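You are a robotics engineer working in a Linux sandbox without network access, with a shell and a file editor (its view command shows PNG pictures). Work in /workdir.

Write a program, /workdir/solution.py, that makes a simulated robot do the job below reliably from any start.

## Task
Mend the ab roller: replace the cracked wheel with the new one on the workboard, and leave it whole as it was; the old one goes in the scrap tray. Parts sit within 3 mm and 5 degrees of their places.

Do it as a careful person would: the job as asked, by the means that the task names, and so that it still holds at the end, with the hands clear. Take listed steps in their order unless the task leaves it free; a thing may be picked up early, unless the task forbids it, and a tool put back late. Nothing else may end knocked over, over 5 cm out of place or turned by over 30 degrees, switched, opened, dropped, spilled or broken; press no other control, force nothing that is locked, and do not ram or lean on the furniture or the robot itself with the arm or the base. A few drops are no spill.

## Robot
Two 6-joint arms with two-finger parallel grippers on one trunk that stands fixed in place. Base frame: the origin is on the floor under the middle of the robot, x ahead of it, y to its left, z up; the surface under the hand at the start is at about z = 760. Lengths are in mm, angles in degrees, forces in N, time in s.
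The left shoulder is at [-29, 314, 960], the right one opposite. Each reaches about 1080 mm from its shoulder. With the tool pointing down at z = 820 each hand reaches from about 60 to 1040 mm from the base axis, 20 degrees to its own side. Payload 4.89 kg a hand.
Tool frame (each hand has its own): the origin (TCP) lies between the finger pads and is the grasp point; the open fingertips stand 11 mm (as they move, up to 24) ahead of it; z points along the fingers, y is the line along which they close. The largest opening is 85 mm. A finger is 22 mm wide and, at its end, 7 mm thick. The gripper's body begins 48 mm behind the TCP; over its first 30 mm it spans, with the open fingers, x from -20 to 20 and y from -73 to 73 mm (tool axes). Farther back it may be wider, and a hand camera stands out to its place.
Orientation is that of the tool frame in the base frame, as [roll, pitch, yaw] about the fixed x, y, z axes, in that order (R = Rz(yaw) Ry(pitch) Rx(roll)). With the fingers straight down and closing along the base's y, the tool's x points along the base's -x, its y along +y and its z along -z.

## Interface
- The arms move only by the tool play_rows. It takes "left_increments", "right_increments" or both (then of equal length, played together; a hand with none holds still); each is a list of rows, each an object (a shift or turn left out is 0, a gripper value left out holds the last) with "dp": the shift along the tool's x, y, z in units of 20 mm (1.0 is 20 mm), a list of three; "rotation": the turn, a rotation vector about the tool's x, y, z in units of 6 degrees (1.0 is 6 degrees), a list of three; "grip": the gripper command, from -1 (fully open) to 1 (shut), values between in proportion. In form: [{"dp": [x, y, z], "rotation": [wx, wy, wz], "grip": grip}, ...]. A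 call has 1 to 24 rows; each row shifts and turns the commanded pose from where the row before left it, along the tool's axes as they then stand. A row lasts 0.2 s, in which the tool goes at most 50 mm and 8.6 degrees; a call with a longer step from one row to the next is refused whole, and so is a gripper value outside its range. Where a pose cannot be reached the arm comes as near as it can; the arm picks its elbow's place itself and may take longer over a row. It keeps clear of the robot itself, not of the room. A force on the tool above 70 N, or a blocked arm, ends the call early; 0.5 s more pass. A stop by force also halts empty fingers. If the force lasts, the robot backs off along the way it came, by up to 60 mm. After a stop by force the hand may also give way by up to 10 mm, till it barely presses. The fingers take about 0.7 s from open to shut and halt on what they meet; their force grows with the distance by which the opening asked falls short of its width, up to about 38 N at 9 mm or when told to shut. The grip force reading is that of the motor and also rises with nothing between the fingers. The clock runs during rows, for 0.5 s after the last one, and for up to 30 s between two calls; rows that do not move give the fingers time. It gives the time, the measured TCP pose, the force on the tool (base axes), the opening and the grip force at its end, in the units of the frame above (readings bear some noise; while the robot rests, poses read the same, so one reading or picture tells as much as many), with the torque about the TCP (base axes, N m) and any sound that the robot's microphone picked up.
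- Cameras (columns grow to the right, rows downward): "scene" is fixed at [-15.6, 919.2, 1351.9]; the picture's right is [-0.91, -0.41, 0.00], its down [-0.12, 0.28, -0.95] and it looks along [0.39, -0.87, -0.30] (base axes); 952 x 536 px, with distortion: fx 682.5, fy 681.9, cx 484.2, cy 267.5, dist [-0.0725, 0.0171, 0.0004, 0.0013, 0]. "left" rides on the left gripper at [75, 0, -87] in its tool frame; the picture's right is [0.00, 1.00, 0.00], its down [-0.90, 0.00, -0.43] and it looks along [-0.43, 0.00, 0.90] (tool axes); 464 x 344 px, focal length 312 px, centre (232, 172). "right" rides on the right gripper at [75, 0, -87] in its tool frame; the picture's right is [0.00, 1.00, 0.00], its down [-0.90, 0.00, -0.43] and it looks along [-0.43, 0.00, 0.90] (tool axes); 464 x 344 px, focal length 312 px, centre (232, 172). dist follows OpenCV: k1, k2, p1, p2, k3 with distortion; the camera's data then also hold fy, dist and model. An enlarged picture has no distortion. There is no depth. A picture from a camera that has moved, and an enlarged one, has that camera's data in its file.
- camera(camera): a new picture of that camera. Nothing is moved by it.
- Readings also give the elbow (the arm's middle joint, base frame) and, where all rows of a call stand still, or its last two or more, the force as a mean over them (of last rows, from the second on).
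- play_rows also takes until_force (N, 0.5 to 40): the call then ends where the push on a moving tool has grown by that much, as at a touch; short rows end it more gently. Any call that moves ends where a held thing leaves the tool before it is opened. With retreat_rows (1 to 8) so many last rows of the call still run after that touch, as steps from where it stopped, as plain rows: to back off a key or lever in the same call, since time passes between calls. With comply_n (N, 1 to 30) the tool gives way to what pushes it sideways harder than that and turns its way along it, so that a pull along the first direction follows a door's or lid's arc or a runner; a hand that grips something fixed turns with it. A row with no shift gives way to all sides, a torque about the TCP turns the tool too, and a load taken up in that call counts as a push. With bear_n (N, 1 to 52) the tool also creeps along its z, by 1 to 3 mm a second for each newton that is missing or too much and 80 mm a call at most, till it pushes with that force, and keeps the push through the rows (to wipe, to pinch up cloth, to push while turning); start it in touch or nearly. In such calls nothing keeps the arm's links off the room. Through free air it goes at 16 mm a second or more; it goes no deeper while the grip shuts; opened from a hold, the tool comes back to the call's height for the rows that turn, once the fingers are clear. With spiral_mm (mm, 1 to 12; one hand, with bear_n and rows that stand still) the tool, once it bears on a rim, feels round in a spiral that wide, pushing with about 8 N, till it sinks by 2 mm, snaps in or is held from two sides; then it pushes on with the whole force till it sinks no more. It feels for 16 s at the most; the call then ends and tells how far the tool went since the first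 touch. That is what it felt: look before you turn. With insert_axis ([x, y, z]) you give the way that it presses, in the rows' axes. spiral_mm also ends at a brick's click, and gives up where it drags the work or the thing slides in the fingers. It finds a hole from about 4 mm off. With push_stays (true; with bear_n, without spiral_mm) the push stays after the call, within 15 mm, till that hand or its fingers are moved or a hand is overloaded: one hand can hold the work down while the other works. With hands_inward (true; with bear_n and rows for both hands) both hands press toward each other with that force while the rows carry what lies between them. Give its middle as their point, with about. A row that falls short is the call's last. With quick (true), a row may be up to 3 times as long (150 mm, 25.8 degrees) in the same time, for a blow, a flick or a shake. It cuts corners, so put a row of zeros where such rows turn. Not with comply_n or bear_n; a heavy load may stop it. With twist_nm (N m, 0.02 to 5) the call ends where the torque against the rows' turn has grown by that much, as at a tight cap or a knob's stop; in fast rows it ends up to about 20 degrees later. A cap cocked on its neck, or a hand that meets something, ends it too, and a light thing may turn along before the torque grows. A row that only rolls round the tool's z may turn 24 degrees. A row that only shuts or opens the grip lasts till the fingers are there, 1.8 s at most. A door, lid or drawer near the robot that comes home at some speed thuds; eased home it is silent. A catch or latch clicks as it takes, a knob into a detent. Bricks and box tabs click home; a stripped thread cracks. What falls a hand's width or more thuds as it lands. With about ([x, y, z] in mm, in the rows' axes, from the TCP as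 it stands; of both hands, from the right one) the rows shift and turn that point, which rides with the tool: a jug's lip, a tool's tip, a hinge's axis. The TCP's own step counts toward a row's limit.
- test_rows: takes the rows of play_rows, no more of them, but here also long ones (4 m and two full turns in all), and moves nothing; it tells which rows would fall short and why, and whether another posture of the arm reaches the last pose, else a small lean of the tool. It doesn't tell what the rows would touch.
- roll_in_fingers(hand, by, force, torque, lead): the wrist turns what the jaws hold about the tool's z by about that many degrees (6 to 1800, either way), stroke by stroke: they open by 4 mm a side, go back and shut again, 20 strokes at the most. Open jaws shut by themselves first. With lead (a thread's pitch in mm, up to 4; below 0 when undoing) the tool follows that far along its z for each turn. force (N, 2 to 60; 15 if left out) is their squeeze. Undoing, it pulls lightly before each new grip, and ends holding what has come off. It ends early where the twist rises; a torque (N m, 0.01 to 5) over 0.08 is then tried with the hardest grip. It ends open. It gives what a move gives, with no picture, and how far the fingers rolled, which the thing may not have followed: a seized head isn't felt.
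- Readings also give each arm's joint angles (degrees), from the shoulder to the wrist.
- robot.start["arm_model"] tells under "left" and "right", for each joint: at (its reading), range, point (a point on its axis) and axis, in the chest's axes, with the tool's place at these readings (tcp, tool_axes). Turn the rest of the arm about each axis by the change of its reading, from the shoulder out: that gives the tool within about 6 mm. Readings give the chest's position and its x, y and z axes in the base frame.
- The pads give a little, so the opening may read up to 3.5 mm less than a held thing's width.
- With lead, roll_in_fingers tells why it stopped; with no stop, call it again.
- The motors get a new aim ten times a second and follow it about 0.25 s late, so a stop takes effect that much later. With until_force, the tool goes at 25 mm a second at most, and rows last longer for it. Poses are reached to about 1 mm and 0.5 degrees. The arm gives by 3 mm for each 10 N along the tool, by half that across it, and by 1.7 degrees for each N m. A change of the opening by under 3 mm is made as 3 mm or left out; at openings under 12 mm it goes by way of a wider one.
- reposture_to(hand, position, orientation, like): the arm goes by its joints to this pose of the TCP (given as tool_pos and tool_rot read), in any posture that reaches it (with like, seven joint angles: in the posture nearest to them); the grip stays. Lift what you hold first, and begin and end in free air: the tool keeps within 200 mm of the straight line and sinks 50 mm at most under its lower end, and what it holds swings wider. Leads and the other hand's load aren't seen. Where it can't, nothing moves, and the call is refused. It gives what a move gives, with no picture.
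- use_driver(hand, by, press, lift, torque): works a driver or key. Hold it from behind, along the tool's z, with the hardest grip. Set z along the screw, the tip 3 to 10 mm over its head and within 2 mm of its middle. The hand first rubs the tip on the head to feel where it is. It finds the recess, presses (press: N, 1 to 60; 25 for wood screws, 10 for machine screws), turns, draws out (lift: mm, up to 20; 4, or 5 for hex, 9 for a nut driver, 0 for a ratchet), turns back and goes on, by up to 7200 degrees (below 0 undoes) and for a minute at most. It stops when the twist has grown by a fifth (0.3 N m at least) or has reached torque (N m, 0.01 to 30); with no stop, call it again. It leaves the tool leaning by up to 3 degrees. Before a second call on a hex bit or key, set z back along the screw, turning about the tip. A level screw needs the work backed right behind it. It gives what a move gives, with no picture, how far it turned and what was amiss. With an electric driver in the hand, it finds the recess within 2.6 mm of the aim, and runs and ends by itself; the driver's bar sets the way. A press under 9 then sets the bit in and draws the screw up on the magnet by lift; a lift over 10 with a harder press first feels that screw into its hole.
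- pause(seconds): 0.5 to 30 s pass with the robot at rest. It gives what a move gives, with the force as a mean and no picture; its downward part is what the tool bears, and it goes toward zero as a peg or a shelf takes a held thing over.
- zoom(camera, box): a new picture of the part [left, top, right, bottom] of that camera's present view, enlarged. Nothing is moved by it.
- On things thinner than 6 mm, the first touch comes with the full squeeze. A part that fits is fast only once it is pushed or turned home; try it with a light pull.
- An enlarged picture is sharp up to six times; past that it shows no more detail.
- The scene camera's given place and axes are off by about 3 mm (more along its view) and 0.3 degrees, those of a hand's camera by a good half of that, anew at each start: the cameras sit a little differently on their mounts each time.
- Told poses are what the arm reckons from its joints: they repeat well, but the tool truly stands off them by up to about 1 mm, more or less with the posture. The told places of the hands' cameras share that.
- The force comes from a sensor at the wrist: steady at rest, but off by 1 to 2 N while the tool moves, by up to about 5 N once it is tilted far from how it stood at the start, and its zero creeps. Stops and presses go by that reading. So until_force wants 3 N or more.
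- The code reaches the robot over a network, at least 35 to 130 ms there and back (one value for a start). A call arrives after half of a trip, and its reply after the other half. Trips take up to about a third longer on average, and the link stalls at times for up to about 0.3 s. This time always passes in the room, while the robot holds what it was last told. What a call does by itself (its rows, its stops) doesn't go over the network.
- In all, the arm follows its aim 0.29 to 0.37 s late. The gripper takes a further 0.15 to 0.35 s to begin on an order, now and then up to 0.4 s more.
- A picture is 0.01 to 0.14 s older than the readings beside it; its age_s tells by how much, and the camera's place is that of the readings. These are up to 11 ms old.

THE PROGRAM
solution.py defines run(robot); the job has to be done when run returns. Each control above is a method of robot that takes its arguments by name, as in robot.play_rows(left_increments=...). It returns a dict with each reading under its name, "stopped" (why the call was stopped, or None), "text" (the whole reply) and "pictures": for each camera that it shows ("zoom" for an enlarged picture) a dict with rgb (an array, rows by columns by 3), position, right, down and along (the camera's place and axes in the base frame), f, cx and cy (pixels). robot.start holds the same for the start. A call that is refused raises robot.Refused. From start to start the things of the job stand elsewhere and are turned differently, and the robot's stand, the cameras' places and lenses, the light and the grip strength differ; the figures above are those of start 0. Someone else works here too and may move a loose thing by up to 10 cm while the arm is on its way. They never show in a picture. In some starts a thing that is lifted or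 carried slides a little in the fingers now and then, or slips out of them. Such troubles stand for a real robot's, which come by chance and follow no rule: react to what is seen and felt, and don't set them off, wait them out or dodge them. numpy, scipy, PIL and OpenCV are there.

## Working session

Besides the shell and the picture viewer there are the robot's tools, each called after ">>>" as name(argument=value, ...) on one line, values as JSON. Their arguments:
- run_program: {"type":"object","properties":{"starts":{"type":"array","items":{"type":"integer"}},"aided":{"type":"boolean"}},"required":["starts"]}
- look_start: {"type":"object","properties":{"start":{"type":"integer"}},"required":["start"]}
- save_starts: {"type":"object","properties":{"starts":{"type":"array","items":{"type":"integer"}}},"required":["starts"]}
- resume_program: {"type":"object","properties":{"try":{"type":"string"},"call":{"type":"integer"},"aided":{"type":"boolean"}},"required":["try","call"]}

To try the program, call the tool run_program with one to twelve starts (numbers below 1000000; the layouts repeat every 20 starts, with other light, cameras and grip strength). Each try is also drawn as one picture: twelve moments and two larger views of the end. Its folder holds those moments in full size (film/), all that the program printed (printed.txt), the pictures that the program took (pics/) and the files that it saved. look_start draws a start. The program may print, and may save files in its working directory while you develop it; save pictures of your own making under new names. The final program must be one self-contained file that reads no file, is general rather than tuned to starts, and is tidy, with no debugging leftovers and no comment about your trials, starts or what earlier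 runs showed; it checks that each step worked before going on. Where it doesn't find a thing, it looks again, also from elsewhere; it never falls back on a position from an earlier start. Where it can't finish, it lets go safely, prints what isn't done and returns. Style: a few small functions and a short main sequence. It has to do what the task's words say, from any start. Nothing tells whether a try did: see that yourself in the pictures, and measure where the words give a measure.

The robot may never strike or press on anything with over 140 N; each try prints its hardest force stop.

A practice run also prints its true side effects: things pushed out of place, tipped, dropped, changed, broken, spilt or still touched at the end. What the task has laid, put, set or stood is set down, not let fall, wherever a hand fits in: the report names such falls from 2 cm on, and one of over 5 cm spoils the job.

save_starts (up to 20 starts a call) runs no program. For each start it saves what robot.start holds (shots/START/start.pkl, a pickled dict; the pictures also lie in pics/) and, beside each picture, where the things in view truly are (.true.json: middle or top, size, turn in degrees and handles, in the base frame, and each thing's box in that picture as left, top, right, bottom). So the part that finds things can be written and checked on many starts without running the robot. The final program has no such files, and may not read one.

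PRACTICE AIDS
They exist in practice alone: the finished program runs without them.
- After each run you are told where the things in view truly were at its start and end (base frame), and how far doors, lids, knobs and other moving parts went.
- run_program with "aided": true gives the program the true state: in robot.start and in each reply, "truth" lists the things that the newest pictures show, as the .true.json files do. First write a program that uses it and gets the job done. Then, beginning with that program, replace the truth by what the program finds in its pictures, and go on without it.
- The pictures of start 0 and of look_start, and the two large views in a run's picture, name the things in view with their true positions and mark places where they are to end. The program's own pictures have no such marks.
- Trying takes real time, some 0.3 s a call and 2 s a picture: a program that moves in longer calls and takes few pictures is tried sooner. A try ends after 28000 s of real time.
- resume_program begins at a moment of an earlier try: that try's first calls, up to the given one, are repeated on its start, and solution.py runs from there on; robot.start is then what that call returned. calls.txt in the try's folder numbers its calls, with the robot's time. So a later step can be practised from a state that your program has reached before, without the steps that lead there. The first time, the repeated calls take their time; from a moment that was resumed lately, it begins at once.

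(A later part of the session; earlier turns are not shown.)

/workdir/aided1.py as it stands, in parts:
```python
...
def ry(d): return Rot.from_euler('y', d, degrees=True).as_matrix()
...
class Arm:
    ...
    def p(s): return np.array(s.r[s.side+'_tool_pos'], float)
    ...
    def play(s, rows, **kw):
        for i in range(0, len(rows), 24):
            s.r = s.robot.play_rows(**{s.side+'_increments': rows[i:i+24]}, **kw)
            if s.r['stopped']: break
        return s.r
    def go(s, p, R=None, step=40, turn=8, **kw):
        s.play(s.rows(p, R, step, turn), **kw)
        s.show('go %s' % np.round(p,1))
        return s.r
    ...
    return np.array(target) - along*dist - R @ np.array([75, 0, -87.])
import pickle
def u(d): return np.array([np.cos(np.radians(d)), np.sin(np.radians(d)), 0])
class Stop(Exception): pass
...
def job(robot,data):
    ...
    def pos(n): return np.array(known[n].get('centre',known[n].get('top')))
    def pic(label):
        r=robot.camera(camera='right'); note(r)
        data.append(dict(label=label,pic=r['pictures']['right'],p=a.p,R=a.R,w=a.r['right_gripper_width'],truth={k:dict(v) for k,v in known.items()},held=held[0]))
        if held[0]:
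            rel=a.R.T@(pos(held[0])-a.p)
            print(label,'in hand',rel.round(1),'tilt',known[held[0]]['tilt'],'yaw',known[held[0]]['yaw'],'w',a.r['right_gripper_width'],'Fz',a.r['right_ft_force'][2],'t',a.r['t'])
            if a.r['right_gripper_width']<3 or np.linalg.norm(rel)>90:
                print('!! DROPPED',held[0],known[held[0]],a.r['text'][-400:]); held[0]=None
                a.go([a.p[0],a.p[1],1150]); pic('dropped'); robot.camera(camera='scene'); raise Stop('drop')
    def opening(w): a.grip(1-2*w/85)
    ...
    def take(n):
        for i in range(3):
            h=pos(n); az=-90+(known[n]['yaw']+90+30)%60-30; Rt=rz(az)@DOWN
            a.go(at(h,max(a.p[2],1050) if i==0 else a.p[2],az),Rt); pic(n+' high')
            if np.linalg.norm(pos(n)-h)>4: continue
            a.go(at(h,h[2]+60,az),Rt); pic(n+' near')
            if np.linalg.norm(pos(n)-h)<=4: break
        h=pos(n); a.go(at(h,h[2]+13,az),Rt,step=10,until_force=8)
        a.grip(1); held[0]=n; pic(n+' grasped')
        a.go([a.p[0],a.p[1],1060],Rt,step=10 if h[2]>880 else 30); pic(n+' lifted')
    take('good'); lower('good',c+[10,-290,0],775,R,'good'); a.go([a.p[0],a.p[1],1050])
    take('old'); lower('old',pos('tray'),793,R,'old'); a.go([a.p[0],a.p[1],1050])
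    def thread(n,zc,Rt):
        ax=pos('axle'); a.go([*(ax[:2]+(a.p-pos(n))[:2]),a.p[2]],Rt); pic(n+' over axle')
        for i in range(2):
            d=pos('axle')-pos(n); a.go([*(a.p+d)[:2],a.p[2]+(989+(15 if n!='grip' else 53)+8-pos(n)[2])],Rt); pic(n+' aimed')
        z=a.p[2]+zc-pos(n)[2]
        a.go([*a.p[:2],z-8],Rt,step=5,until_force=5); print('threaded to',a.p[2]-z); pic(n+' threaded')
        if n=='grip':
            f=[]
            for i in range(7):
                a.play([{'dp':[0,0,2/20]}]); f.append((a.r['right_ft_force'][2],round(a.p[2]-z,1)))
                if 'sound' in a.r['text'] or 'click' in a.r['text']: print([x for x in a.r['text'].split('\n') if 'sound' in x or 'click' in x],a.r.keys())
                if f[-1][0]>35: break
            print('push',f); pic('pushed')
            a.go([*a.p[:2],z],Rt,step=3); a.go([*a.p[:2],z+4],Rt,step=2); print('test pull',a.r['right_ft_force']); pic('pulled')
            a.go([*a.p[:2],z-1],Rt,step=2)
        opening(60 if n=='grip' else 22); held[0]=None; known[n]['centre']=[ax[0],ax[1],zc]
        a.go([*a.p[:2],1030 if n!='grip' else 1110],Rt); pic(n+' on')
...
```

>>> run_program(starts=[1,2,3,4,10,9], aided=true)

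```text
start 1: the program ran to its end; ended at 181 s after 149 calls; force stops 0; side effects: none; picture: runs/008_start1/film.png
truly, at the start (base frame, mm): wheel middle [625.0, -120.0, 814.0], turned -76.0 degrees; wheel middle [615.0, -305.0, 929.0], turned -90.0 degrees; roller grip middle [615.0, -305.0, 998.0], turned -90.0 degrees; cracked wheel middle [615.0, -305.0, 899.0], turned -90.0 degrees; scrap top [633.0, 72.0, 778.0], turned -90.0 degrees; roller axle middle [615.0, -305.0, 883.0], turned -90.0 degrees; grey latch tongue middle [773.0, -323.0, 904.0], turned to 0.0 degrees (shut 0.0, open 20.0); A-marked box front latch middle [783.0, -323.0, 911.0], turned to 165.0 degrees (shut 0.0, open 165.0)
truly, at the end (base frame, mm): wheel middle [615.0, -305.0, 899.0], turned -90.0 degrees; wheel middle [616.0, -305.0, 929.0], turned -90.0 degrees; roller grip middle [616.0, -305.0, 998.0], turned -89.0 degrees; cracked wheel middle [633.0, 71.0, 793.0], turned -90.0 degrees; scrap top [633.0, 72.0, 778.0], turned -90.0 degrees; roller axle middle [616.0, -305.0, 883.0], turned -89.0 degrees; grey latch tongue middle [773.0, -323.0, 904.0], turned to 0.0 degrees (shut 0.0, open 20.0); A-marked box front latch middle [783.0, -323.0, 911.0], turned to 165.0 degrees (shut 0.0, open 165.0); workboard middle [645.0, -165.0, 798.0], turned -90.0 degrees; A-marked box middle [924.0, -323.0, 848.0], turned 0.0 degrees
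truly, parts that move: grey latch tongue turns from 0 (shut) to 20 (open) degrees: 0 at the start, 0 to 0 on the way, 0 at the end; A-marked box front latch turns from 0 (shut) to 165 (open) degrees: 165 at the start, 165 to 165 on the way, 165 at the end
good low in hand [42.7  0.  13.4] tilt 0 yaw -90.0 w 5.9 Fz -0.8 t 59.9
old grasped in hand [41.7  0.2 12.6] tilt 0 yaw -90.0 w 5.9 Fz 0.4 t 74.1
old lifted in hand [42.2 -0.  12.7] tilt 0 yaw -90.0 w 5.9 Fz -1.2 t 77.8
old carried in hand [42.6 -0.1 12.5] tilt 0 yaw -90.0 w 5.9 Fz -1.3 t 80.6
old low in hand [42.6 -0.7 13. ] tilt 0 yaw -90.0 w 5.9 Fz -1.3 t 82.5
new grasped in hand [42.2 -0.7 13.2] tilt 0 yaw -76.0 w 5.9 Fz 0.6 t 100.9
new lifted in hand [42.2 -0.6 13.1] tilt 0 yaw -76.0 w 5.9 Fz -1.8 t 103.3
new over axle in hand [41.9  0.2 12.9] tilt 0 yaw -90.0 w 5.9 Fz -0.9 t 106.1
new aimed in hand [42.1 -0.  12.9] tilt 0 yaw -90.0 w 5.9 Fz -1.5 t 107.1
new aimed in hand [42.1 -0.  13.5] tilt 0 yaw -90.0 w 5.9 Fz -1.1 t 108.0
threaded to -0.5
new threaded in hand [42.6 -0.4 13.1] tilt 0 yaw -90.0 w 5.9 Fz 0.9 t 113.6
good grasped in hand [41.7  0.3 12.6] tilt 0 yaw -90.0 w 5.9 Fz 0.1 t 125.5
good lifted in hand [42.2 -0.2 12.3] tilt 0 yaw -90.0 w 5.9 Fz -1.7 t 128.3
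good over axle in hand [42.6  0.2 13. ] tilt 0 yaw -90.0 w 5.9 Fz -1.5 t 131.6
good aimed in hand [42.1 -0.2 12.6] tilt 0 yaw -90.0 w 5.9 Fz -1.0 t 132.5
good aimed in hand [42.2  0.1 13.2] tilt 0 yaw -90.0 w 5.9 Fz -1.5 t 133.5
threaded to -0.6999999999999318
good threaded in hand [42.2 -0.6 12.6] tilt 0 yaw -90.0 w 5.9 Fz 0.5 t 137.9
grip grasped in hand [ 0.3  0.1 17. ] tilt 0 yaw -90.0 w 36.0 Fz 0.3 t 158.4
grip raised in hand [ 0.6 -0.  17. ] tilt 0 yaw -90.0 w 36.0 Fz -0.6 t 159.5
grip lifted in hand [ 0.6 -0.  17.2] tilt 1 yaw -89.0 w 36.0 Fz -0.4 t 161.7
grip over axle in hand [ 0.3 -0.  17.1] tilt 0 yaw -89.0 w 36.0 Fz -0.9 t 163.3
grip aimed in hand [ 0.1  0.2 17.3] tilt 0 yaw -90.0 w 36.0 Fz -0.4 t 164.4
grip aimed in hand [ 0.1  0.3 17.1] tilt 0 yaw -90.0 w 36.0 Fz -0.4 t 165.4
threaded to 1.3000000000000682
grip threaded in hand [ 0.5 -0.2 17.4] tilt 0 yaw -90.0 w 36.0 Fz 1.4 t 168.7
push [(4.4, np.float64(1.1)), (8.9, np.float64(1.0)), (13.7, np.float64(0.9)), (17.8, np.float64(0.9)), (22.1, np.float64(0.8)), (25.5, np.float64(-0.3)), (28.8, np.float64(-0.3))]
pushed in hand [ 0.  -0.4 16.8] tilt 0 yaw -90.0 w 36.0 Fz 28.8 t 175.1
test pull [-1.2, 0.3, 18.2]
pulled in hand [ 0.  -0.3 16.8] tilt 0 yaw -89.0 w 36.0 Fz 18.2 t 177.3
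END {'new': ([615.0, -305.0, 899.0], -90.0, 0), 'good': ([616.0, -305.0, 929.0], -90.0, 0), 'grip': ([616.0, -305.0, 998.0], -89.0, 0), 'old': ([633.0, 71.0, 793.0], -90.0, 0), 'tray': (None, -90.0, None), 'axle': ([616.0, -305.0, 883.0], -89.0, 0)}

start 2: the program ran to its end; ended at 137 s after 107 calls; force stops 0; side effects: none; picture: runs/008_start2/film.png
truly, at the start (base frame, mm): wheel middle [575.0, -20.0, 814.0], turned -76.0 degrees; wheel middle [565.0, -205.0, 929.0], turned -90.0 degrees; roller grip middle [565.0, -205.0, 998.0], turned -90.0 degrees; cracked wheel middle [565.0, -205.0, 899.0], turned -90.0 degrees; scrap top [583.0, 172.0, 778.0], turned -90.0 degrees; roller axle middle [565.0, -205.0, 883.0], turned -90.0 degrees
truly, at the end (base frame, mm): wheel middle [566.0, -206.0, 899.0], turned -90.0 degrees; wheel middle [543.0, -586.0, 775.0], turned -86.0 degrees; roller grip middle [584.0, -355.0, 827.0], turned -90.0 degrees; cracked wheel middle [584.0, 172.0, 793.0], turned -90.0 degrees; scrap top [583.0, 172.0, 778.0], turned -90.0 degrees
truly, parts that move: grey latch tongue turns from 0 (shut) to 20 (open) degrees: 0 at the start, 0 to 0 on the way, 0 at the end; A-marked box front latch turns from 0 (shut) to 165 (open) degrees: 165 at the start, 165 to 165 on the way, 165 at the end; kitchen scale tare button slides from 0 (shut) to 2 (open) mm: -0 at the start, -0 to -0 on the way, -0 at the end
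t 0 yaw -90.0 w 34.1 Fz 0.1 t 9.2
left [ 518.  -177.7  976.6] [ 517.36824447 -177.49979312  966.45573034] [45.5, 28.8, 0.0, 97.9, 165.8, 100.0, 12.0] [198.8, 269.0, 1332.1]
pull [-6.7, -10.4, -14.5, -0.5]
grip lifted in hand [-1.4  0.3 19.3] tilt 0 yaw -90.0 w 34.1 Fz -1.1 t 24.6
grip carried in hand [-0.7  0.3 18.8] tilt 0 yaw -90.0 w 33.5 Fz -0.2 t 31.0
grip low in hand [-1.2  0.5 18.8] tilt 0 yaw -90.0 w 33.5 Fz 0.6 t 33.0
good grasped in hand [41.9  0.2 13. ] tilt 0 yaw -90.0 w 5.9 Fz 0.7 t 53.4
good lifted in hand [42.   0.4 12.9] tilt 0 yaw -90.0 w 5.9 Fz -1.7 t 56.6
good carried in hand [41.9 -0.4 13.1] tilt 0 yaw -90.0 w 5.9 Fz -1.7 t 59.1
good low in hand [41.8 -0.4 13.4] tilt 0 yaw -90.0 w 5.9 Fz -1.1 t 61.3
old grasped in hand [42.   0.  13.3] tilt 0 yaw -90.0 w 5.9 Fz 0.9 t 76.2
old lifted in hand [41.2  0.2 13.7] tilt 0 yaw -90.0 w 5.9 Fz -1.3 t 80.0
old carried in hand [41.9  0.6 13.4] tilt 1 yaw -90.0 w 5.9 Fz -1.7 t 82.9
old low in hand [41.8  0.1 14.1] tilt 0 yaw -90.0 w 5.9 Fz -0.8 t 84.9
new grasped in hand [42.  -0.  13.1] tilt 0 yaw -76.0 w 5.9 Fz 0.7 t 104.4
new lifted in hand [42.2 -0.  12.9] tilt 0 yaw -76.0 w 5.9 Fz -1.3 t 106.8
new over axle in hand [42.1 -0.2 13.3] tilt 0 yaw -90.0 w 5.9 Fz -1.2 t 109.8
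new aimed in hand [41.7  0.5 13. ] tilt 0 yaw -90.0 w 5.9 Fz -1.0 t 110.9
new aimed in hand [41.6  0.1 12.7] tilt 0 yaw -90.0 w 5.9 Fz -1.2 t 111.9
threaded to 0.20000000000004547
new threaded in hand [41.9  0.3 12.9] tilt 0 yaw -90.0 w 5.9 Fz 2.1 t 117.9
!! MOVED good [ 575. -494.  775.] -90.0 -> [540.0, -574.0, 775.0] -90.0 0 t 126.2 hand [ 575.1 -535.9  834.9]
good grasped in hand [41.8 -0.1 13. ] tilt 0 yaw -90.0 w 5.9 Fz 1.0 t 132.8
   stop: go [ 539.8 -615.8 1060. ] stopped in row 7 (right hand): the held thing left the tool; the commanded pose is now the measured one [ 539.9 -615.7  953.2]
good lifted in hand [ 29.7   3.5 178.2] tilt 0 yaw -86.0 w 0.0 Fz -0.1 t 134.8
!! DROPPED good {'name': 'wheel', 'centre': [543.0, -586.0, 775.0], 'size': [148.0, 151.0, 30.0], 'yaw': -86.0, 'tilt': 0, 'foot_top_z': [760.0, 790.0]} ipper_force: 30.6
right_joint angles: [-37.1, 7.6, 0.0, 110.7, 118.2, 90.1, 52.8]
right_elbow: [109.1, -447.9, 1381.0]
right joints allow a turn about the tool's z of: [120.0, -220.0]
chest position: [0.1, -0.0, 960.0]
chest axes: [[1.0, 0.0, -0.0001], [0.0, 1.0, 0.0001], [0.0001, -0.0001, 1.0]]
stopped in row 7 (right hand): the held thing left the tool; the commanded pose is now the measured one
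STOPPED drop

start 3: the program ran to its end; ended at 185 s after 151 calls; force stops 0; side effects: none; picture: runs/008_start3/film.png
truly, at the start (base frame, mm): wheel middle [475.0, -20.0, 814.0], turned -76.0 degrees; wheel middle [465.0, -205.0, 929.0], turned -90.0 degrees; roller grip middle [465.0, -205.0, 998.0], turned -90.0 degrees; cracked wheel middle [465.0, -205.0, 899.0], turned -90.0 degrees; scrap top [483.0, 172.0, 778.0], turned -90.0 degrees; A-marked box front latch middle [633.0, -223.0, 911.0], turned to 165.0 degrees (shut 0.0, open 165.0); grey latch tongue middle [623.0, -223.0, 904.0], turned to 0.0 degrees (shut 0.0, open 20.0); scrap tray middle [483.0, 172.0, 791.0], turned -90.0 degrees; roller axle middle [465.0, -205.0, 883.0], turned -90.0 degrees
truly, at the end (base frame, mm): wheel middle [465.0, -205.0, 899.0], turned -90.0 degrees; wheel middle [466.0, -206.0, 929.0], turned -90.0 degrees; roller grip middle [465.0, -206.0, 998.0], turned -90.0 degrees; cracked wheel middle [483.0, 173.0, 793.0], turned -90.0 degrees; scrap top [483.0, 172.0, 778.0], turned -90.0 degrees; roller axle middle [465.0, -206.0, 883.0], turned -89.0 degrees; grey latch tongue middle [623.0, -223.0, 904.0], turned to 0.0 degrees (shut 0.0, open 20.0); A-marked box front latch middle [633.0, -223.0, 911.0], turned to 165.0 degrees (shut 0.0, open 165.0); workboard middle [495.0, -65.0, 798.0], turned -90.0 degrees; A-marked box middle [774.0, -223.0, 848.0], turned 0.0 degrees
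truly, parts that move: A-marked box front latch turns from 0 (shut) to 165 (open) degrees: 165 at the start, 165 to 165 on the way, 165 at the end; grey latch tongue turns from 0 (shut) to 20 (open) degrees: 0 at the start, 0 to 0 on the way, 0 at the end; kitchen scale tare button slides from 0 (shut) to 2 (open) mm: -0 at the start, -0 to -0 on the way, -0 at the end
d [42.  -0.1 12.8] tilt 0 yaw -90.0 w 6.0 Fz -1.0 t 62.2
old grasped in hand [42.1  0.6 13.1] tilt 0 yaw -90.0 w 6.0 Fz 0.6 t 77.2
old lifted in hand [42.4 -0.3 12.8] tilt 0 yaw -90.0 w 6.0 Fz -1.4 t 81.1
old carried in hand [41.6  0.  12.4] tilt 0 yaw -90.0 w 6.0 Fz -1.1 t 84.0
old low in hand [42.2  0.6 12.4] tilt 0 yaw -90.0 w 6.0 Fz -0.6 t 86.1
new grasped in hand [41.8  0.  12.6] tilt 0 yaw -76.0 w 6.0 Fz 0.5 t 105.7
new lifted in hand [42.9 -0.2 16.2] tilt 5 yaw -76.0 w 6.0 Fz -1.3 t 108.1
new over axle in hand [42.   0.  16.8] tilt 4 yaw -90.0 w 6.0 Fz -1.5 t 111.0
new aimed in hand [42.6  0.5 16.6] tilt 4 yaw -90.0 w 6.0 Fz -1.1 t 112.1
new aimed in hand [42.1 -0.  16.8] tilt 5 yaw -90.0 w 6.0 Fz -0.9 t 113.1
threaded to 89.39999999999986
new threaded in hand [42.6  0.7 16.4] tilt 4 yaw -90.0 w 6.0 Fz -3.5 t 115.2
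good grasped in hand [42.   0.4 13.3] tilt 0 yaw -90.0 w 6.0 Fz 0.9 t 127.4
good lifted in hand [41.7  0.1 12.7] tilt 0 yaw -90.0 w 6.0 Fz -1.2 t 130.2
good over axle in hand [42.2  0.2 12.8] tilt 0 yaw -90.0 w 6.0 Fz -1.6 t 133.6
good aimed in hand [42.   0.1 13.1] tilt 0 yaw -90.0 w 6.0 Fz -1.2 t 134.6
good aimed in hand [41.6 -0.4 13.7] tilt 0 yaw -90.0 w 6.0 Fz -1.0 t 135.8
threaded to -0.40000000000009095
good threaded in hand [42.   0.5 13.4] tilt 0 yaw -90.0 w 6.0 Fz 1.4 t 140.2
grip grasped in hand [-0.3  0.3 17.5] tilt 0 yaw -91.0 w 34.8 Fz 0.4 t 161.0
grip raised in hand [-0.2  0.1 17.9] tilt 0 yaw -90.0 w 34.8 Fz -0.6 t 162.2
grip lifted in hand [ 0.2  0.2 17.1] tilt 0 yaw -90.0 w 34.8 Fz -0.8 t 164.2
grip over axle in hand [-0.3 -0.5 17.5] tilt 0 yaw -90.0 w 34.8 Fz 0.0 t 165.9
grip aimed in hand [-0.1 -0.6 17.2] tilt 0 yaw -90.0 w 34.8 Fz 0.0 t 167.1
grip aimed in hand [-0.5 -0.5 18.2] tilt 0 yaw -91.0 w 34.8 Fz -0.2 t 168.1
threaded to 0.20000000000015916
grip threaded in hand [-0.3 -0.  17.4] tilt 0 yaw -90.0 w 34.8 Fz 1.8 t 171.3
push [(5.6, np.float64(0.1)), (10.3, np.float64(0.1)), (14.9, np.float64(0.3)), (19.3, np.float64(0.3)), (24.2, np.float64(0.2)), (28.7, np.float64(0.2)), (31.9, np.float64(-1.0))]
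pushed in hand [ 0.3 -0.2 17.2] tilt 0 yaw -90.0 w 34.8 Fz 31.9 t 178.0
test pull [-1.3, 0.8, 17.5]
pulled in hand [-0.3 -0.3 17.5] tilt 0 yaw -90.0 w 34.8 Fz 17.5 t 180.4
END {'new': ([465.0, -205.0, 899.0], -90.0, 0), 'good': ([466.0, -206.0, 929.0], -90.0, 0), 'grip': ([465.0, -206.0, 998.0], -90.0, 0), 'old': ([483.0, 173.0, 793.0], -90.0, 0), 'tray': (None, -90.0, None), 'axle': ([465.0, -206.0, 883.0], -89.0, 0)}

start 4: the program ran to its end; ended at 188 s after 150 calls; force stops 0; side effects: none; picture: runs/008_start4/film.png
truly, at the start (base frame, mm): wheel middle [575.0, -120.0, 814.0], turned -76.0 degrees; wheel middle [565.0, -305.0, 929.0], turned -90.0 degrees; roller grip middle [565.0, -305.0, 998.0], turned -90.0 degrees; cracked wheel middle [565.0, -305.0, 899.0], turned -90.0 degrees; scrap top [583.0, 72.0, 778.0], turned -90.0 degrees; roller axle middle [565.0, -305.0, 883.0], turned -90.0 degrees
truly, at the end (base frame, mm): wheel middle [566.0, -305.0, 899.0], turned -90.0 degrees; wheel middle [566.0, -305.0, 929.0], turned -90.0 degrees; roller grip middle [566.0, -305.0, 998.0], turned -90.0 degrees; cracked wheel middle [582.0, 72.0, 793.0], turned -90.0 degrees; scrap top [583.0, 72.0, 778.0], turned -90.0 degrees; roller axle middle [566.0, -305.0, 883.0], turned -90.0 degrees; grey latch tongue middle [723.0, -323.0, 904.0], turned to 0.0 degrees (shut 0.0, open 20.0); A-marked box front latch middle [733.0, -323.0, 911.0], turned to 165.0 degrees (shut 0.0, open 165.0); workboard middle [595.0, -165.0, 798.0], turned -90.0 degrees; A-marked box middle [874.0, -323.0, 848.0], turned 0.0 degrees
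truly, parts that move: grey latch tongue turns from 0 (shut) to 20 (open) degrees: 0 at the start, 0 to 0 on the way, 0 at the end; A-marked box front latch turns from 0 (shut) to 165 (open) degrees: 165 at the start, 165 to 165 on the way, 165 at the end; kitchen scale tare button slides from 0 (shut) to 2 (open) mm: -0 at the start, -0 to -0 on the way, -0 at the end
and [42.2 -0.1 12.8] tilt 0 yaw -90.0 w 6.0 Fz -1.2 t 63.1
old grasped in hand [42.1 -0.5 13.4] tilt 0 yaw -90.0 w 6.0 Fz 0.7 t 78.2
old lifted in hand [42.5 -0.1 13.5] tilt 1 yaw -90.0 w 6.0 Fz -1.9 t 82.2
old carried in hand [42.2 -0.2 13.7] tilt 0 yaw -90.0 w 6.0 Fz -0.9 t 85.1
old low in hand [42.  -0.2 13.4] tilt 0 yaw -90.0 w 6.0 Fz -1.8 t 87.2
new grasped in hand [41.8 -0.5 13.2] tilt 0 yaw -76.0 w 6.0 Fz 0.5 t 106.9
new lifted in hand [42.6 -0.1 13.3] tilt 0 yaw -76.0 w 6.0 Fz -2.1 t 109.3
new over axle in hand [41.5 -0.7 13.4] tilt 0 yaw -90.0 w 6.0 Fz -2.3 t 112.4
new aimed in hand [41.7 -0.5 13. ] tilt 0 yaw -90.0 w 6.0 Fz -1.3 t 113.5
new aimed in hand [42.5 -0.1 12.9] tilt 0 yaw -90.0 w 6.0 Fz -1.4 t 114.5
threaded to 101.60000000000002
new threaded in hand [42.1 -0.2 12.5] tilt 0 yaw -90.0 w 6.0 Fz -1.0 t 116.2
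good grasped in hand [41.4 -0.2 13.2] tilt 0 yaw -90.0 w 6.0 Fz 0.2 t 128.7
good lifted in hand [41.4 -0.4 13.2] tilt 0 yaw -90.0 w 6.0 Fz -2.5 t 131.6
good over axle in hand [41.1 -0.5 12.9] tilt 0 yaw -90.0 w 6.0 Fz -2.1 t 135.0
good aimed in hand [41.2 -0.6 13.7] tilt 0 yaw -90.0 w 6.0 Fz -2.1 t 136.1
good aimed in hand [41.5  0.1 12.8] tilt 0 yaw -90.0 w 6.0 Fz -2.0 t 137.2
threaded to 0.6999999999999318
good threaded in hand [41.4 -0.2 13.3] tilt 0 yaw -90.0 w 6.0 Fz -0.3 t 141.8
grip grasped in hand [ 0.4 -0.2 17.5] tilt 0 yaw -90.0 w 35.6 Fz 0.1 t 163.4
grip raised in hand [ 0.2  0.3 16.8] tilt 0 yaw -90.0 w 35.6 Fz -0.5 t 164.7
grip lifted in hand [ 0.   0.4 17.7] tilt 0 yaw -90.0 w 35.6 Fz -0.6 t 166.7
grip over axle in hand [ 0.2 -0.1 17.2] tilt 0 yaw -90.0 w 35.6 Fz -0.6 t 168.4
grip aimed in hand [ 0.2 -0.4 17.5] tilt 0 yaw -90.0 w 35.6 Fz -0.6 t 169.7
grip aimed in hand [ 0.3  0.4 17.2] tilt 0 yaw -90.0 w 35.6 Fz -0.4 t 170.8
threaded to 1.5000000000002274
grip threaded in hand [ 0.3  0.1 17.7] tilt 0 yaw -90.0 w 35.6 Fz 1.1 t 174.2
push [(5.0, np.float64(1.4)), (9.3, np.float64(1.4)), (14.1, np.float64(1.3)), (18.4, np.float64(1.3)), (22.7, np.float64(1.2)), (27.1, np.float64(1.2)), (29.7, np.float64(1.1))]
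pushed in hand [ 0.6  0.4 17.3] tilt 0 yaw -90.0 w 35.6 Fz 29.7 t 181.1
test pull [-2.2, 0.5, 22.6]
pulled in hand [ 0.2  0.4 17.5] tilt 0 yaw -90.0 w 35.6 Fz 22.6 t 183.5
END {'new': ([566.0, -305.0, 899.0], -90.0, 0), 'good': ([566.0, -305.0, 929.0], -90.0, 0), 'grip': ([566.0, -305.0, 998.0], -90.0, 0), 'old': ([582.0, 72.0, 793.0], -90.0, 0), 'tray': (None, -90.0, None), 'axle': ([566.0, -305.0, 883.0], -90.0, 0)}

start 10: the program ran to its end; ended at 184 s after 149 calls; force stops 0; side effects: none; picture: runs/008_start10/film.png
truly, at the start (base frame, mm): wheel middle [675.0, -70.0, 814.0], turned -76.0 degrees; wheel middle [665.0, -255.0, 929.0], turned -90.0 degrees; roller grip middle [665.0, -255.0, 998.0], turned -90.0 degrees; cracked wheel middle [665.0, -255.0, 899.0], turned -90.0 degrees; scrap top [683.0, 122.0, 778.0], turned -90.0 degrees; roller axle middle [665.0, -255.0, 883.0], turned -90.0 degrees; scrap tray middle [683.0, 122.0, 791.0], turned -90.0 degrees
truly, at the end (base frame, mm): wheel middle [665.0, -255.0, 899.0], turned -90.0 degrees; wheel middle [666.0, -256.0, 929.0], turned -90.0 degrees; roller grip middle [666.0, -255.0, 998.0], turned -89.0 degrees; cracked wheel middle [684.0, 122.0, 793.0], turned -90.0 degrees; scrap top [683.0, 122.0, 778.0], turned -90.0 degrees; roller axle middle [666.0, -255.0, 883.0], turned -91.0 degrees; grey latch tongue middle [823.0, -273.0, 904.0], turned to 0.0 degrees (shut 0.0, open 20.0); A-marked box front latch middle [833.0, -273.0, 911.0], turned to 165.0 degrees (shut 0.0, open 165.0); workboard middle [695.0, -115.0, 798.0], turned -90.0 degrees; A-marked box middle [974.0, -273.0, 848.0], turned 0.0 degrees
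truly, parts that move: grey latch tongue turns from 0 (shut) to 20 (open) degrees: 0 at the start, 0 to 0 on the way, 0 at the end; A-marked box front latch turns from 0 (shut) to 165 (open) degrees: 165 at the start, 165 to 165 on the way, 165 at the end; kitchen scale tare button slides from 0 (shut) to 2 (open) mm: -0 at the start, -0 to -0 on the way, -0 at the end
42.3 -0.9 13.4] tilt 0 yaw -90.0 w 6.0 Fz -0.7 t 60.5
old grasped in hand [42.3 -0.3 13.6] tilt 0 yaw -90.0 w 6.0 Fz 0.1 t 74.6
old lifted in hand [42.2 -0.2 13.2] tilt 0 yaw -90.0 w 6.0 Fz -1.1 t 78.4
old carried in hand [42.  -0.3 13.2] tilt 1 yaw -90.0 w 6.0 Fz -1.5 t 81.1
old low in hand [42.   0.4 13.4] tilt 0 yaw -90.0 w 6.0 Fz -1.8 t 83.1
new grasped in hand [42.  -0.2 13.6] tilt 0 yaw -76.0 w 6.0 Fz 1.5 t 101.8
new lifted in hand [41.9  0.1 13.5] tilt 0 yaw -76.0 w 6.0 Fz -1.7 t 104.2
new over axle in hand [41.8  0.2 13.6] tilt 0 yaw -90.0 w 6.0 Fz -0.7 t 107.2
new aimed in hand [41.7  0.5 13.8] tilt 0 yaw -90.0 w 6.0 Fz -0.8 t 108.2
new aimed in hand [42.5 -0.2 13.7] tilt 0 yaw -90.0 w 6.0 Fz -0.9 t 109.1
threaded to -0.40000000000009095
new threaded in hand [41.5 -0.5 13.5] tilt 0 yaw -90.0 w 6.0 Fz 1.3 t 114.9
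good grasped in hand [41.5  0.  12.8] tilt 0 yaw -90.0 w 6.0 Fz 0.5 t 127.5
good lifted in hand [41.7 -0.2 12.6] tilt 0 yaw -90.0 w 6.0 Fz -0.7 t 130.2
good over axle in hand [41.4 -0.4 13. ] tilt 0 yaw -90.0 w 6.0 Fz -1.0 t 133.5
good aimed in hand [41.2 -0.1 13.3] tilt 0 yaw -90.0 w 6.0 Fz -0.8 t 134.5
good aimed in hand [41.6 -0.5 13.1] tilt 0 yaw -90.0 w 6.0 Fz -0.9 t 135.4
threaded to 0.20000000000004547
good threaded in hand [41.2 -0.4 13. ] tilt 0 yaw -90.0 w 6.0 Fz 0.2 t 140.0
grip grasped in hand [ 0.6  0.3 17.6] tilt 0 yaw -90.0 w 35.2 Fz -0.3 t 160.9
grip raised in hand [ 0.6  0.6 18.1] tilt 0 yaw -89.0 w 35.2 Fz -0.2 t 162.1
grip lifted in hand [ 1.   0.5 17.9] tilt 0 yaw -89.0 w 35.2 Fz 0.0 t 164.1
grip over axle in hand [-0.1 -0.1 17.5] tilt 0 yaw -89.0 w 35.2 Fz -0.5 t 165.7
grip aimed in hand [ 0.3  0.2 17.4] tilt 0 yaw -89.0 w 35.2 Fz -0.2 t 166.9
grip aimed in hand [ 0.9  0.  18.1] tilt 0 yaw -89.0 w 35.2 Fz -0.2 t 167.9
threaded to 0.7000000000000455
grip threaded in hand [ 0.3 -0.1 17.8] tilt 0 yaw -90.0 w 35.2 Fz 1.4 t 171.1
push [(4.5, np.float64(0.6)), (8.9, np.float64(0.5)), (12.7, np.float64(0.4)), (17.0, np.float64(0.3)), (19.8, np.float64(-0.7)), (23.8, np.float64(-0.7)), (28.4, np.float64(-0.7))]
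pushed in hand [ 0.9  0.1 17.4] tilt 0 yaw -90.0 w 35.2 Fz 28.4 t 177.4
test pull [-2.0, 0.4, 17.3]
pulled in hand [ 0.9  0.3 17.4] tilt 0 yaw -89.0 w 35.2 Fz 17.3 t 179.7
END {'new': ([665.0, -255.0, 899.0], -90.0, 0), 'good': ([666.0, -256.0, 929.0], -90.0, 0), 'grip': ([666.0, -255.0, 998.0], -89.0, 0), 'old': ([684.0, 122.0, 793.0], -90.0, 0), 'tray': (None, -90.0, None), 'axle': ([666.0, -255.0, 883.0], -91.0, 0)}

start 9: the program ran to its end; ended at 185 s after 150 calls; force stops 0; side effects: none; picture: runs/008_start9/film.png
truly, at the start (base frame, mm): wheel middle [575.0, 30.0, 814.0], turned -76.0 degrees; wheel middle [565.0, -155.0, 929.0], turned -90.0 degrees; roller grip middle [565.0, -155.0, 998.0], turned -90.0 degrees; cracked wheel middle [565.0, -155.0, 899.0], turned -90.0 degrees; scrap top [583.0, 222.0, 778.0], turned -90.0 degrees; roller axle middle [565.0, -155.0, 883.0], turned -90.0 degrees
truly, at the end (base frame, mm): wheel middle [565.0, -155.0, 899.0], turned -90.0 degrees; wheel middle [565.0, -155.0, 929.0], turned -90.0 degrees; roller grip middle [565.0, -155.0, 998.0], turned -91.0 degrees; cracked wheel middle [584.0, 223.0, 793.0], turned -90.0 degrees; scrap top [583.0, 222.0, 778.0], turned -90.0 degrees; roller axle middle [565.0, -155.0, 883.0], turned -88.0 degrees; grey latch tongue middle [723.0, -173.0, 904.0], turned to 0.0 degrees (shut 0.0, open 20.0); A-marked box front latch middle [733.0, -173.0, 911.0], turned to 165.0 degrees (shut 0.0, open 165.0); workboard middle [595.0, -15.0, 798.0], turned -90.0 degrees; A-marked box middle [874.0, -173.0, 848.0], turned 0.0 degrees
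truly, parts that move: grey latch tongue turns from 0 (shut) to 20 (open) degrees: 0 at the start, 0 to 0 on the way, 0 at the end; A-marked box front latch turns from 0 (shut) to 165 (open) degrees: 165 at the start, 165 to 165 on the way, 165 at the end; kitchen scale tare button slides from 0 (shut) to 2 (open) mm: -0 at the start, -0 to -0 on the way, -0 at the end
d [41.7 -0.3 12.7] tilt 0 yaw -90.0 w 6.1 Fz -1.1 t 59.1
old grasped in hand [42.3 -0.3 13. ] tilt 0 yaw -90.0 w 6.1 Fz 0.7 t 73.8
old lifted in hand [42.  -0.1 13.1] tilt 0 yaw -90.0 w 6.1 Fz -1.9 t 77.6
old carried in hand [42.   0.6 12.7] tilt 0 yaw -90.0 w 6.1 Fz -1.3 t 80.4
old low in hand [42.1  1.  13.1] tilt 0 yaw -90.0 w 6.1 Fz -0.9 t 82.4
new grasped in hand [41.6  0.5 12.7] tilt 0 yaw -76.0 w 6.1 Fz 1.3 t 101.4
new lifted in hand [41.5  0.3 12.7] tilt 0 yaw -76.0 w 6.1 Fz -1.9 t 103.8
new over axle in hand [41.3  0.3 13.2] tilt 1 yaw -90.0 w 6.1 Fz -1.5 t 106.8
new aimed in hand [42.1  0.5 12.7] tilt 0 yaw -90.0 w 6.1 Fz -0.8 t 107.8
new aimed in hand [41.8  0.  13. ] tilt 0 yaw -90.0 w 6.1 Fz -1.3 t 108.8
threaded to 0.1999999999999318
new threaded in hand [41.9  0.6 13. ] tilt 0 yaw -90.0 w 6.1 Fz 0.8 t 114.6
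good grasped in hand [41.9  0.1 12.9] tilt 0 yaw -90.0 w 6.1 Fz 0.2 t 127.1
good lifted in hand [42.3 -0.  13.4] tilt 0 yaw -90.0 w 6.1 Fz -1.7 t 129.9
good over axle in hand [41.7 -0.6 13.2] tilt 0 yaw -90.0 w 6.1 Fz -1.4 t 133.2
good aimed in hand [41.9  0.5 13. ] tilt 0 yaw -90.0 w 6.1 Fz -1.2 t 134.2
good aimed in hand [41.7  0.3 13.1] tilt 0 yaw -90.0 w 6.1 Fz -0.7 t 135.2
threaded to -0.20000000000004547
good threaded in hand [41.9 -0.3 13. ] tilt 0 yaw -90.0 w 6.1 Fz 1.4 t 139.6
grip grasped in hand [-0.7 -0.2 17.4] tilt 0 yaw -91.0 w 34.0 Fz 0.2 t 161.3
grip raised in hand [-1.4 -0.4 17.1] tilt 0 yaw -91.0 w 34.0 Fz -1.3 t 162.5
grip lifted in hand [-1.4  0.7 16.9] tilt 1 yaw -91.0 w 34.0 Fz -1.1 t 164.5
grip over axle in hand [-0.6 -0.2 17.4] tilt 0 yaw -91.0 w 34.0 Fz -0.6 t 166.2
grip aimed in hand [-1.3 -0.6 16.9] tilt 0 yaw -91.0 w 34.0 Fz -0.3 t 167.4
grip aimed in hand [-1.3 -0.5 17.1] tilt 0 yaw -91.0 w 34.0 Fz -0.2 t 168.4
threaded to 1.400000000000091
grip threaded in hand [-0.9  0.  17.5] tilt 0 yaw -91.0 w 34.0 Fz 1.2 t 171.6
push [(4.6, np.float64(1.3)), (9.1, np.float64(1.3)), (13.6, np.float64(1.2)), (18.1, np.float64(1.1)), (19.9, np.float64(0.0)), (24.5, np.float64(-0.1)), (28.5, np.float64(-0.1))]
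pushed in hand [-0.9 -0.2 17. ] tilt 0 yaw -91.0 w 34.0 Fz 28.5 t 178.2
test pull [-1.4, 0.0, 19.8]
pulled in hand [-0.8 -0.1 17.1] tilt 0 yaw -91.0 w 34.0 Fz 19.8 t 180.6
END {'new': ([565.0, -155.0, 899.0], -90.0, 0), 'good': ([565.0, -155.0, 929.0], -90.0, 0), 'grip': ([565.0, -155.0, 998.0], -91.0, 0), 'old': ([584.0, 223.0, 793.0], -90.0, 0), 'tray': (None, -90.0, None), 'axle': ([565.0, -155.0, 883.0], -88.0, 0)}
```

```bash
cd /workdir; for s in 1 2 3 4 9 10; do echo == $s; grep -e '!!' -e '^pull' -e '^left ' -e 'stop:' -e 'tilt [2-9]' runs/008_start$s/printed.txt | cut -c1-200; done; ls runs/008_start2; du -sh runs; df -h . | tail -1; grep -n . runs/008_start3/calls.txt | sed -n 84,96p | tr '\n' ';'
```

```text
== 1
left [ 567.9 -277.9  976.5] [ 567.36824447 -277.49979312  966.45573034] [48.2, 41.8, 0.0, 75.4, 156.0, 101.4, 14.2] [242.9, 204.0, 1277.0]
pull [-6.9, -13.1, -1.2]
pulled in hand [ 0.  -0.3 16.8] tilt 0 yaw -89.0 w 36.0 Fz 18.2 t 177.3
== 2
left [ 518.  -177.7  976.6] [ 517.36824447 -177.49979312  966.45573034] [45.5, 28.8, 0.0, 97.9, 165.8, 100.0, 12.0] [198.8, 269.0, 1332.1]
pull [-6.7, -10.4, -14.5, -0.5]
!! MOVED good [ 575. -494.  775.] -90.0 -> [540.0, -574.0, 775.0] -90.0 0 t 126.2 hand [ 575.1 -535.9  834.9]
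   stop: go [ 539.8 -615.8 1060. ] stopped in row 7 (right hand): the held thing left the tool; the commanded pose is now the measured one [ 539.9 -615.7  953.2]
!! DROPPED good {'name': 'wheel', 'centre': [543.0, -586.0, 775.0], 'size': [148.0, 151.0, 30.0], 'yaw': -86.0, 'tilt': 0, 'foot_top_z': [760.0, 790.0]} ipper_force: 30.6
== 3
left [ 418.2 -177.   977.3] [ 417.36824447 -177.49979312  966.45573034] [53.0, 23.1, 0.0, 106.3, 167.0, 104.4, 18.0] [154.9, 282.1, 1351.0]
pull [-7.0, -11.8, -16.9, -20.5, -0.8]
new lifted in hand [42.9 -0.2 16.2] tilt 5 yaw -76.0 w 6.0 Fz -1.3 t 108.1
new over axle in hand [42.   0.  16.8] tilt 4 yaw -90.0 w 6.0 Fz -1.5 t 111.0
new aimed in hand [42.6  0.5 16.6] tilt 4 yaw -90.0 w 6.0 Fz -1.1 t 112.1
new aimed in hand [42.1 -0.  16.8] tilt 5 yaw -90.0 w 6.0 Fz -0.9 t 113.1
new threaded in hand [42.6  0.7 16.4] tilt 4 yaw -90.0 w 6.0 Fz -3.5 t 115.2
pulled in hand [-0.3 -0.3 17.5] tilt 0 yaw -90.0 w 34.8 Fz 17.5 t 180.4
== 4
left [ 517.1 -276.5  976. ] [ 517.36824447 -277.49979312  966.45573034] [51.4, 38.5, 0.0, 81.0, 157.5, 103.5, 16.6] [219.1, 208.9, 1293.0]
pull [-6.9, -10.3, -14.2, -1.0]
pulled in hand [ 0.2  0.4 17.5] tilt 0 yaw -90.0 w 35.6 Fz 22.6 t 183.5
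== 9
left [ 517.7 -127.1  976.8] [ 517.36824447 -127.49979312  966.45573034] [41.7, 24.1, 0.0, 105.4, 168.9, 97.1, 8.9] [185.2, 299.0, 1347.7]
pull [-6.9, -10.7, -15.5, -1.0]
pulled in hand [-0.8 -0.1 17.1] tilt 0 yaw -91.0 w 34.0 Fz 19.8 t 180.6
== 10
left [ 617.7 -227.4  977.2] [ 617.36824447 -227.49979312  966.45573034] [42.5, 40.2, 0.0, 78.1, 157.7, 98.0, 9.9] [257.0, 229.9, 1285.0]
pull [-7.2, -10.6, -0.5]
pulled in hand [ 0.9  0.3 17.4] tilt 0 yaw -89.0 w 35.2 Fz 17.3 t 179.7
calls.txt
data.pkl
film
film.png
pics
printed.txt
solution.py
285M	runs
/dev/vda        252G  1.8G   80G   3% /
84:84 112.2 s camera;85:85 113.1 s play_rows;86:86 113.2 s camera;87:87 115.2 s play_rows;88:88 115.3 s camera;89:89 116.6 s play_rows;90:90 117.6 s play_rows;91:91 117.6 s camera;92:92 118.6 s play_rows;93:93 120.9 s play_rows;94:94 121.0 s camera;95:95 123.1 s play_rows;96:96 123.2 s camera;
```

```bash
cd /workdir; python3 - <<'E'
s=open('aided1.py').read()
s=s.replace("import pickle\n","import pickle,builtins\nLOG=open('log.txt','w')\ndef print(*a):\n    builtins.print(*a,file=LOG); LOG.flush()\n    if str(a[0]).startswith(('!!','STOP')): builtins.print(' '.join(map(str,a))[:190])\n")
s=s.replace("""                print('!! DROPPED',held[0],known[held[0]],a.r['text'][-400:]); held[0]=None
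                a.go([a.p[0],a.p[1],1150]); pic('dropped'); robot.camera(camera='scene'); raise Stop('drop')""",
"""                n=held[0]; print('!! DROPPED',label,a.p,known[n]['centre'],known[n]['tilt'],known[n]['yaw']); print(a.r['text'][-200:]); held[0]=None
                a.go([a.p[0],a.p[1],1150]); pic('dropped'); robot.camera(camera='scene'); print('!! lies',known[n]['centre'],known[n]['tilt'])
                if n=='grip' or known[n]['tilt']>3 or 'lifted' not in label: raise Stop('drop')
                opening(22); return 'drop'
            if held[0]!='grip' and (abs(rel[2]-13)>2 or abs(rel[0]-42)>2 or known[held[0]]['tilt']>1) or held[0]=='grip' and (abs(rel[2]-17.5)>2.5 or abs(rel[0])>2 or known['grip']['tilt']>1): print('!! slid',label,rel.round(1),known[held[0]]['tilt'])""")
s=s.replace("step=10 if h[2]>880 else 30); pic(n+' lifted')","step=10 if h[2]>880 else 30)\n        if pic(n+' lifted'): take(n)")
s=s.replace("""        ax=pos('axle'); a.go(""","""        if n!='grip' and known[n]['tilt']>1: Rt=Rt@ry(known[n]['tilt']); a.go(a.p,Rt); pic(n+' levelled')
        ax=pos('axle'); a.go(""")
s=s.replace("a.go([*a.p[:2],z-8],Rt,step=5,until_force=5); print('threaded to',a.p[2]-z); pic(n+' threaded')",
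"""a.go([*a.p[:2],z-8],Rt,step=5,until_force=5); print('threaded to',a.p[2]-z)
        if a.p[2]-z>6:
            a.r=robot.play_rows(right_increments=[{}]*2,bear_n=8,spiral_mm=4); print('!! spiral',a.p[2]-z,a.r['stopped']); print(a.r['text'][-400:])
            if a.p[2]-z>6: a.go([*a.p[:2],z-8],Rt,step=5,until_force=8); print('!! then',a.p[2]-z)
        pic(n+' threaded')""")
s=s.replace("for i in range(7):\n                a.play([{'dp':[0,0,2/20]}])","for i in range(12):\n                a.play([{'dp':[0,0,2/20]}])").replace("f[-1][0]>35","f[-1][0]>44")
s=s.replace("a.go([*a.p[:2],z],Rt,step=3); a.go([*a.p[:2],z+4],Rt,step=2); print('test pull',a.r['right_ft_force']); pic('pulled')\n            a.go([*a.p[:2],z-1],Rt,step=2)",
"a.play([{'dp':[0,0,-2/20]}]*(i+3)); print('test pull',a.r['right_ft_force'],a.p[2]-z); pic('pulled')\n            a.play([{'dp':[0,0,2/20]}]*2)")
open('aided2.py','w').write(s); open('solution.py','w').write(s)
E
```

```text
(no output)
```

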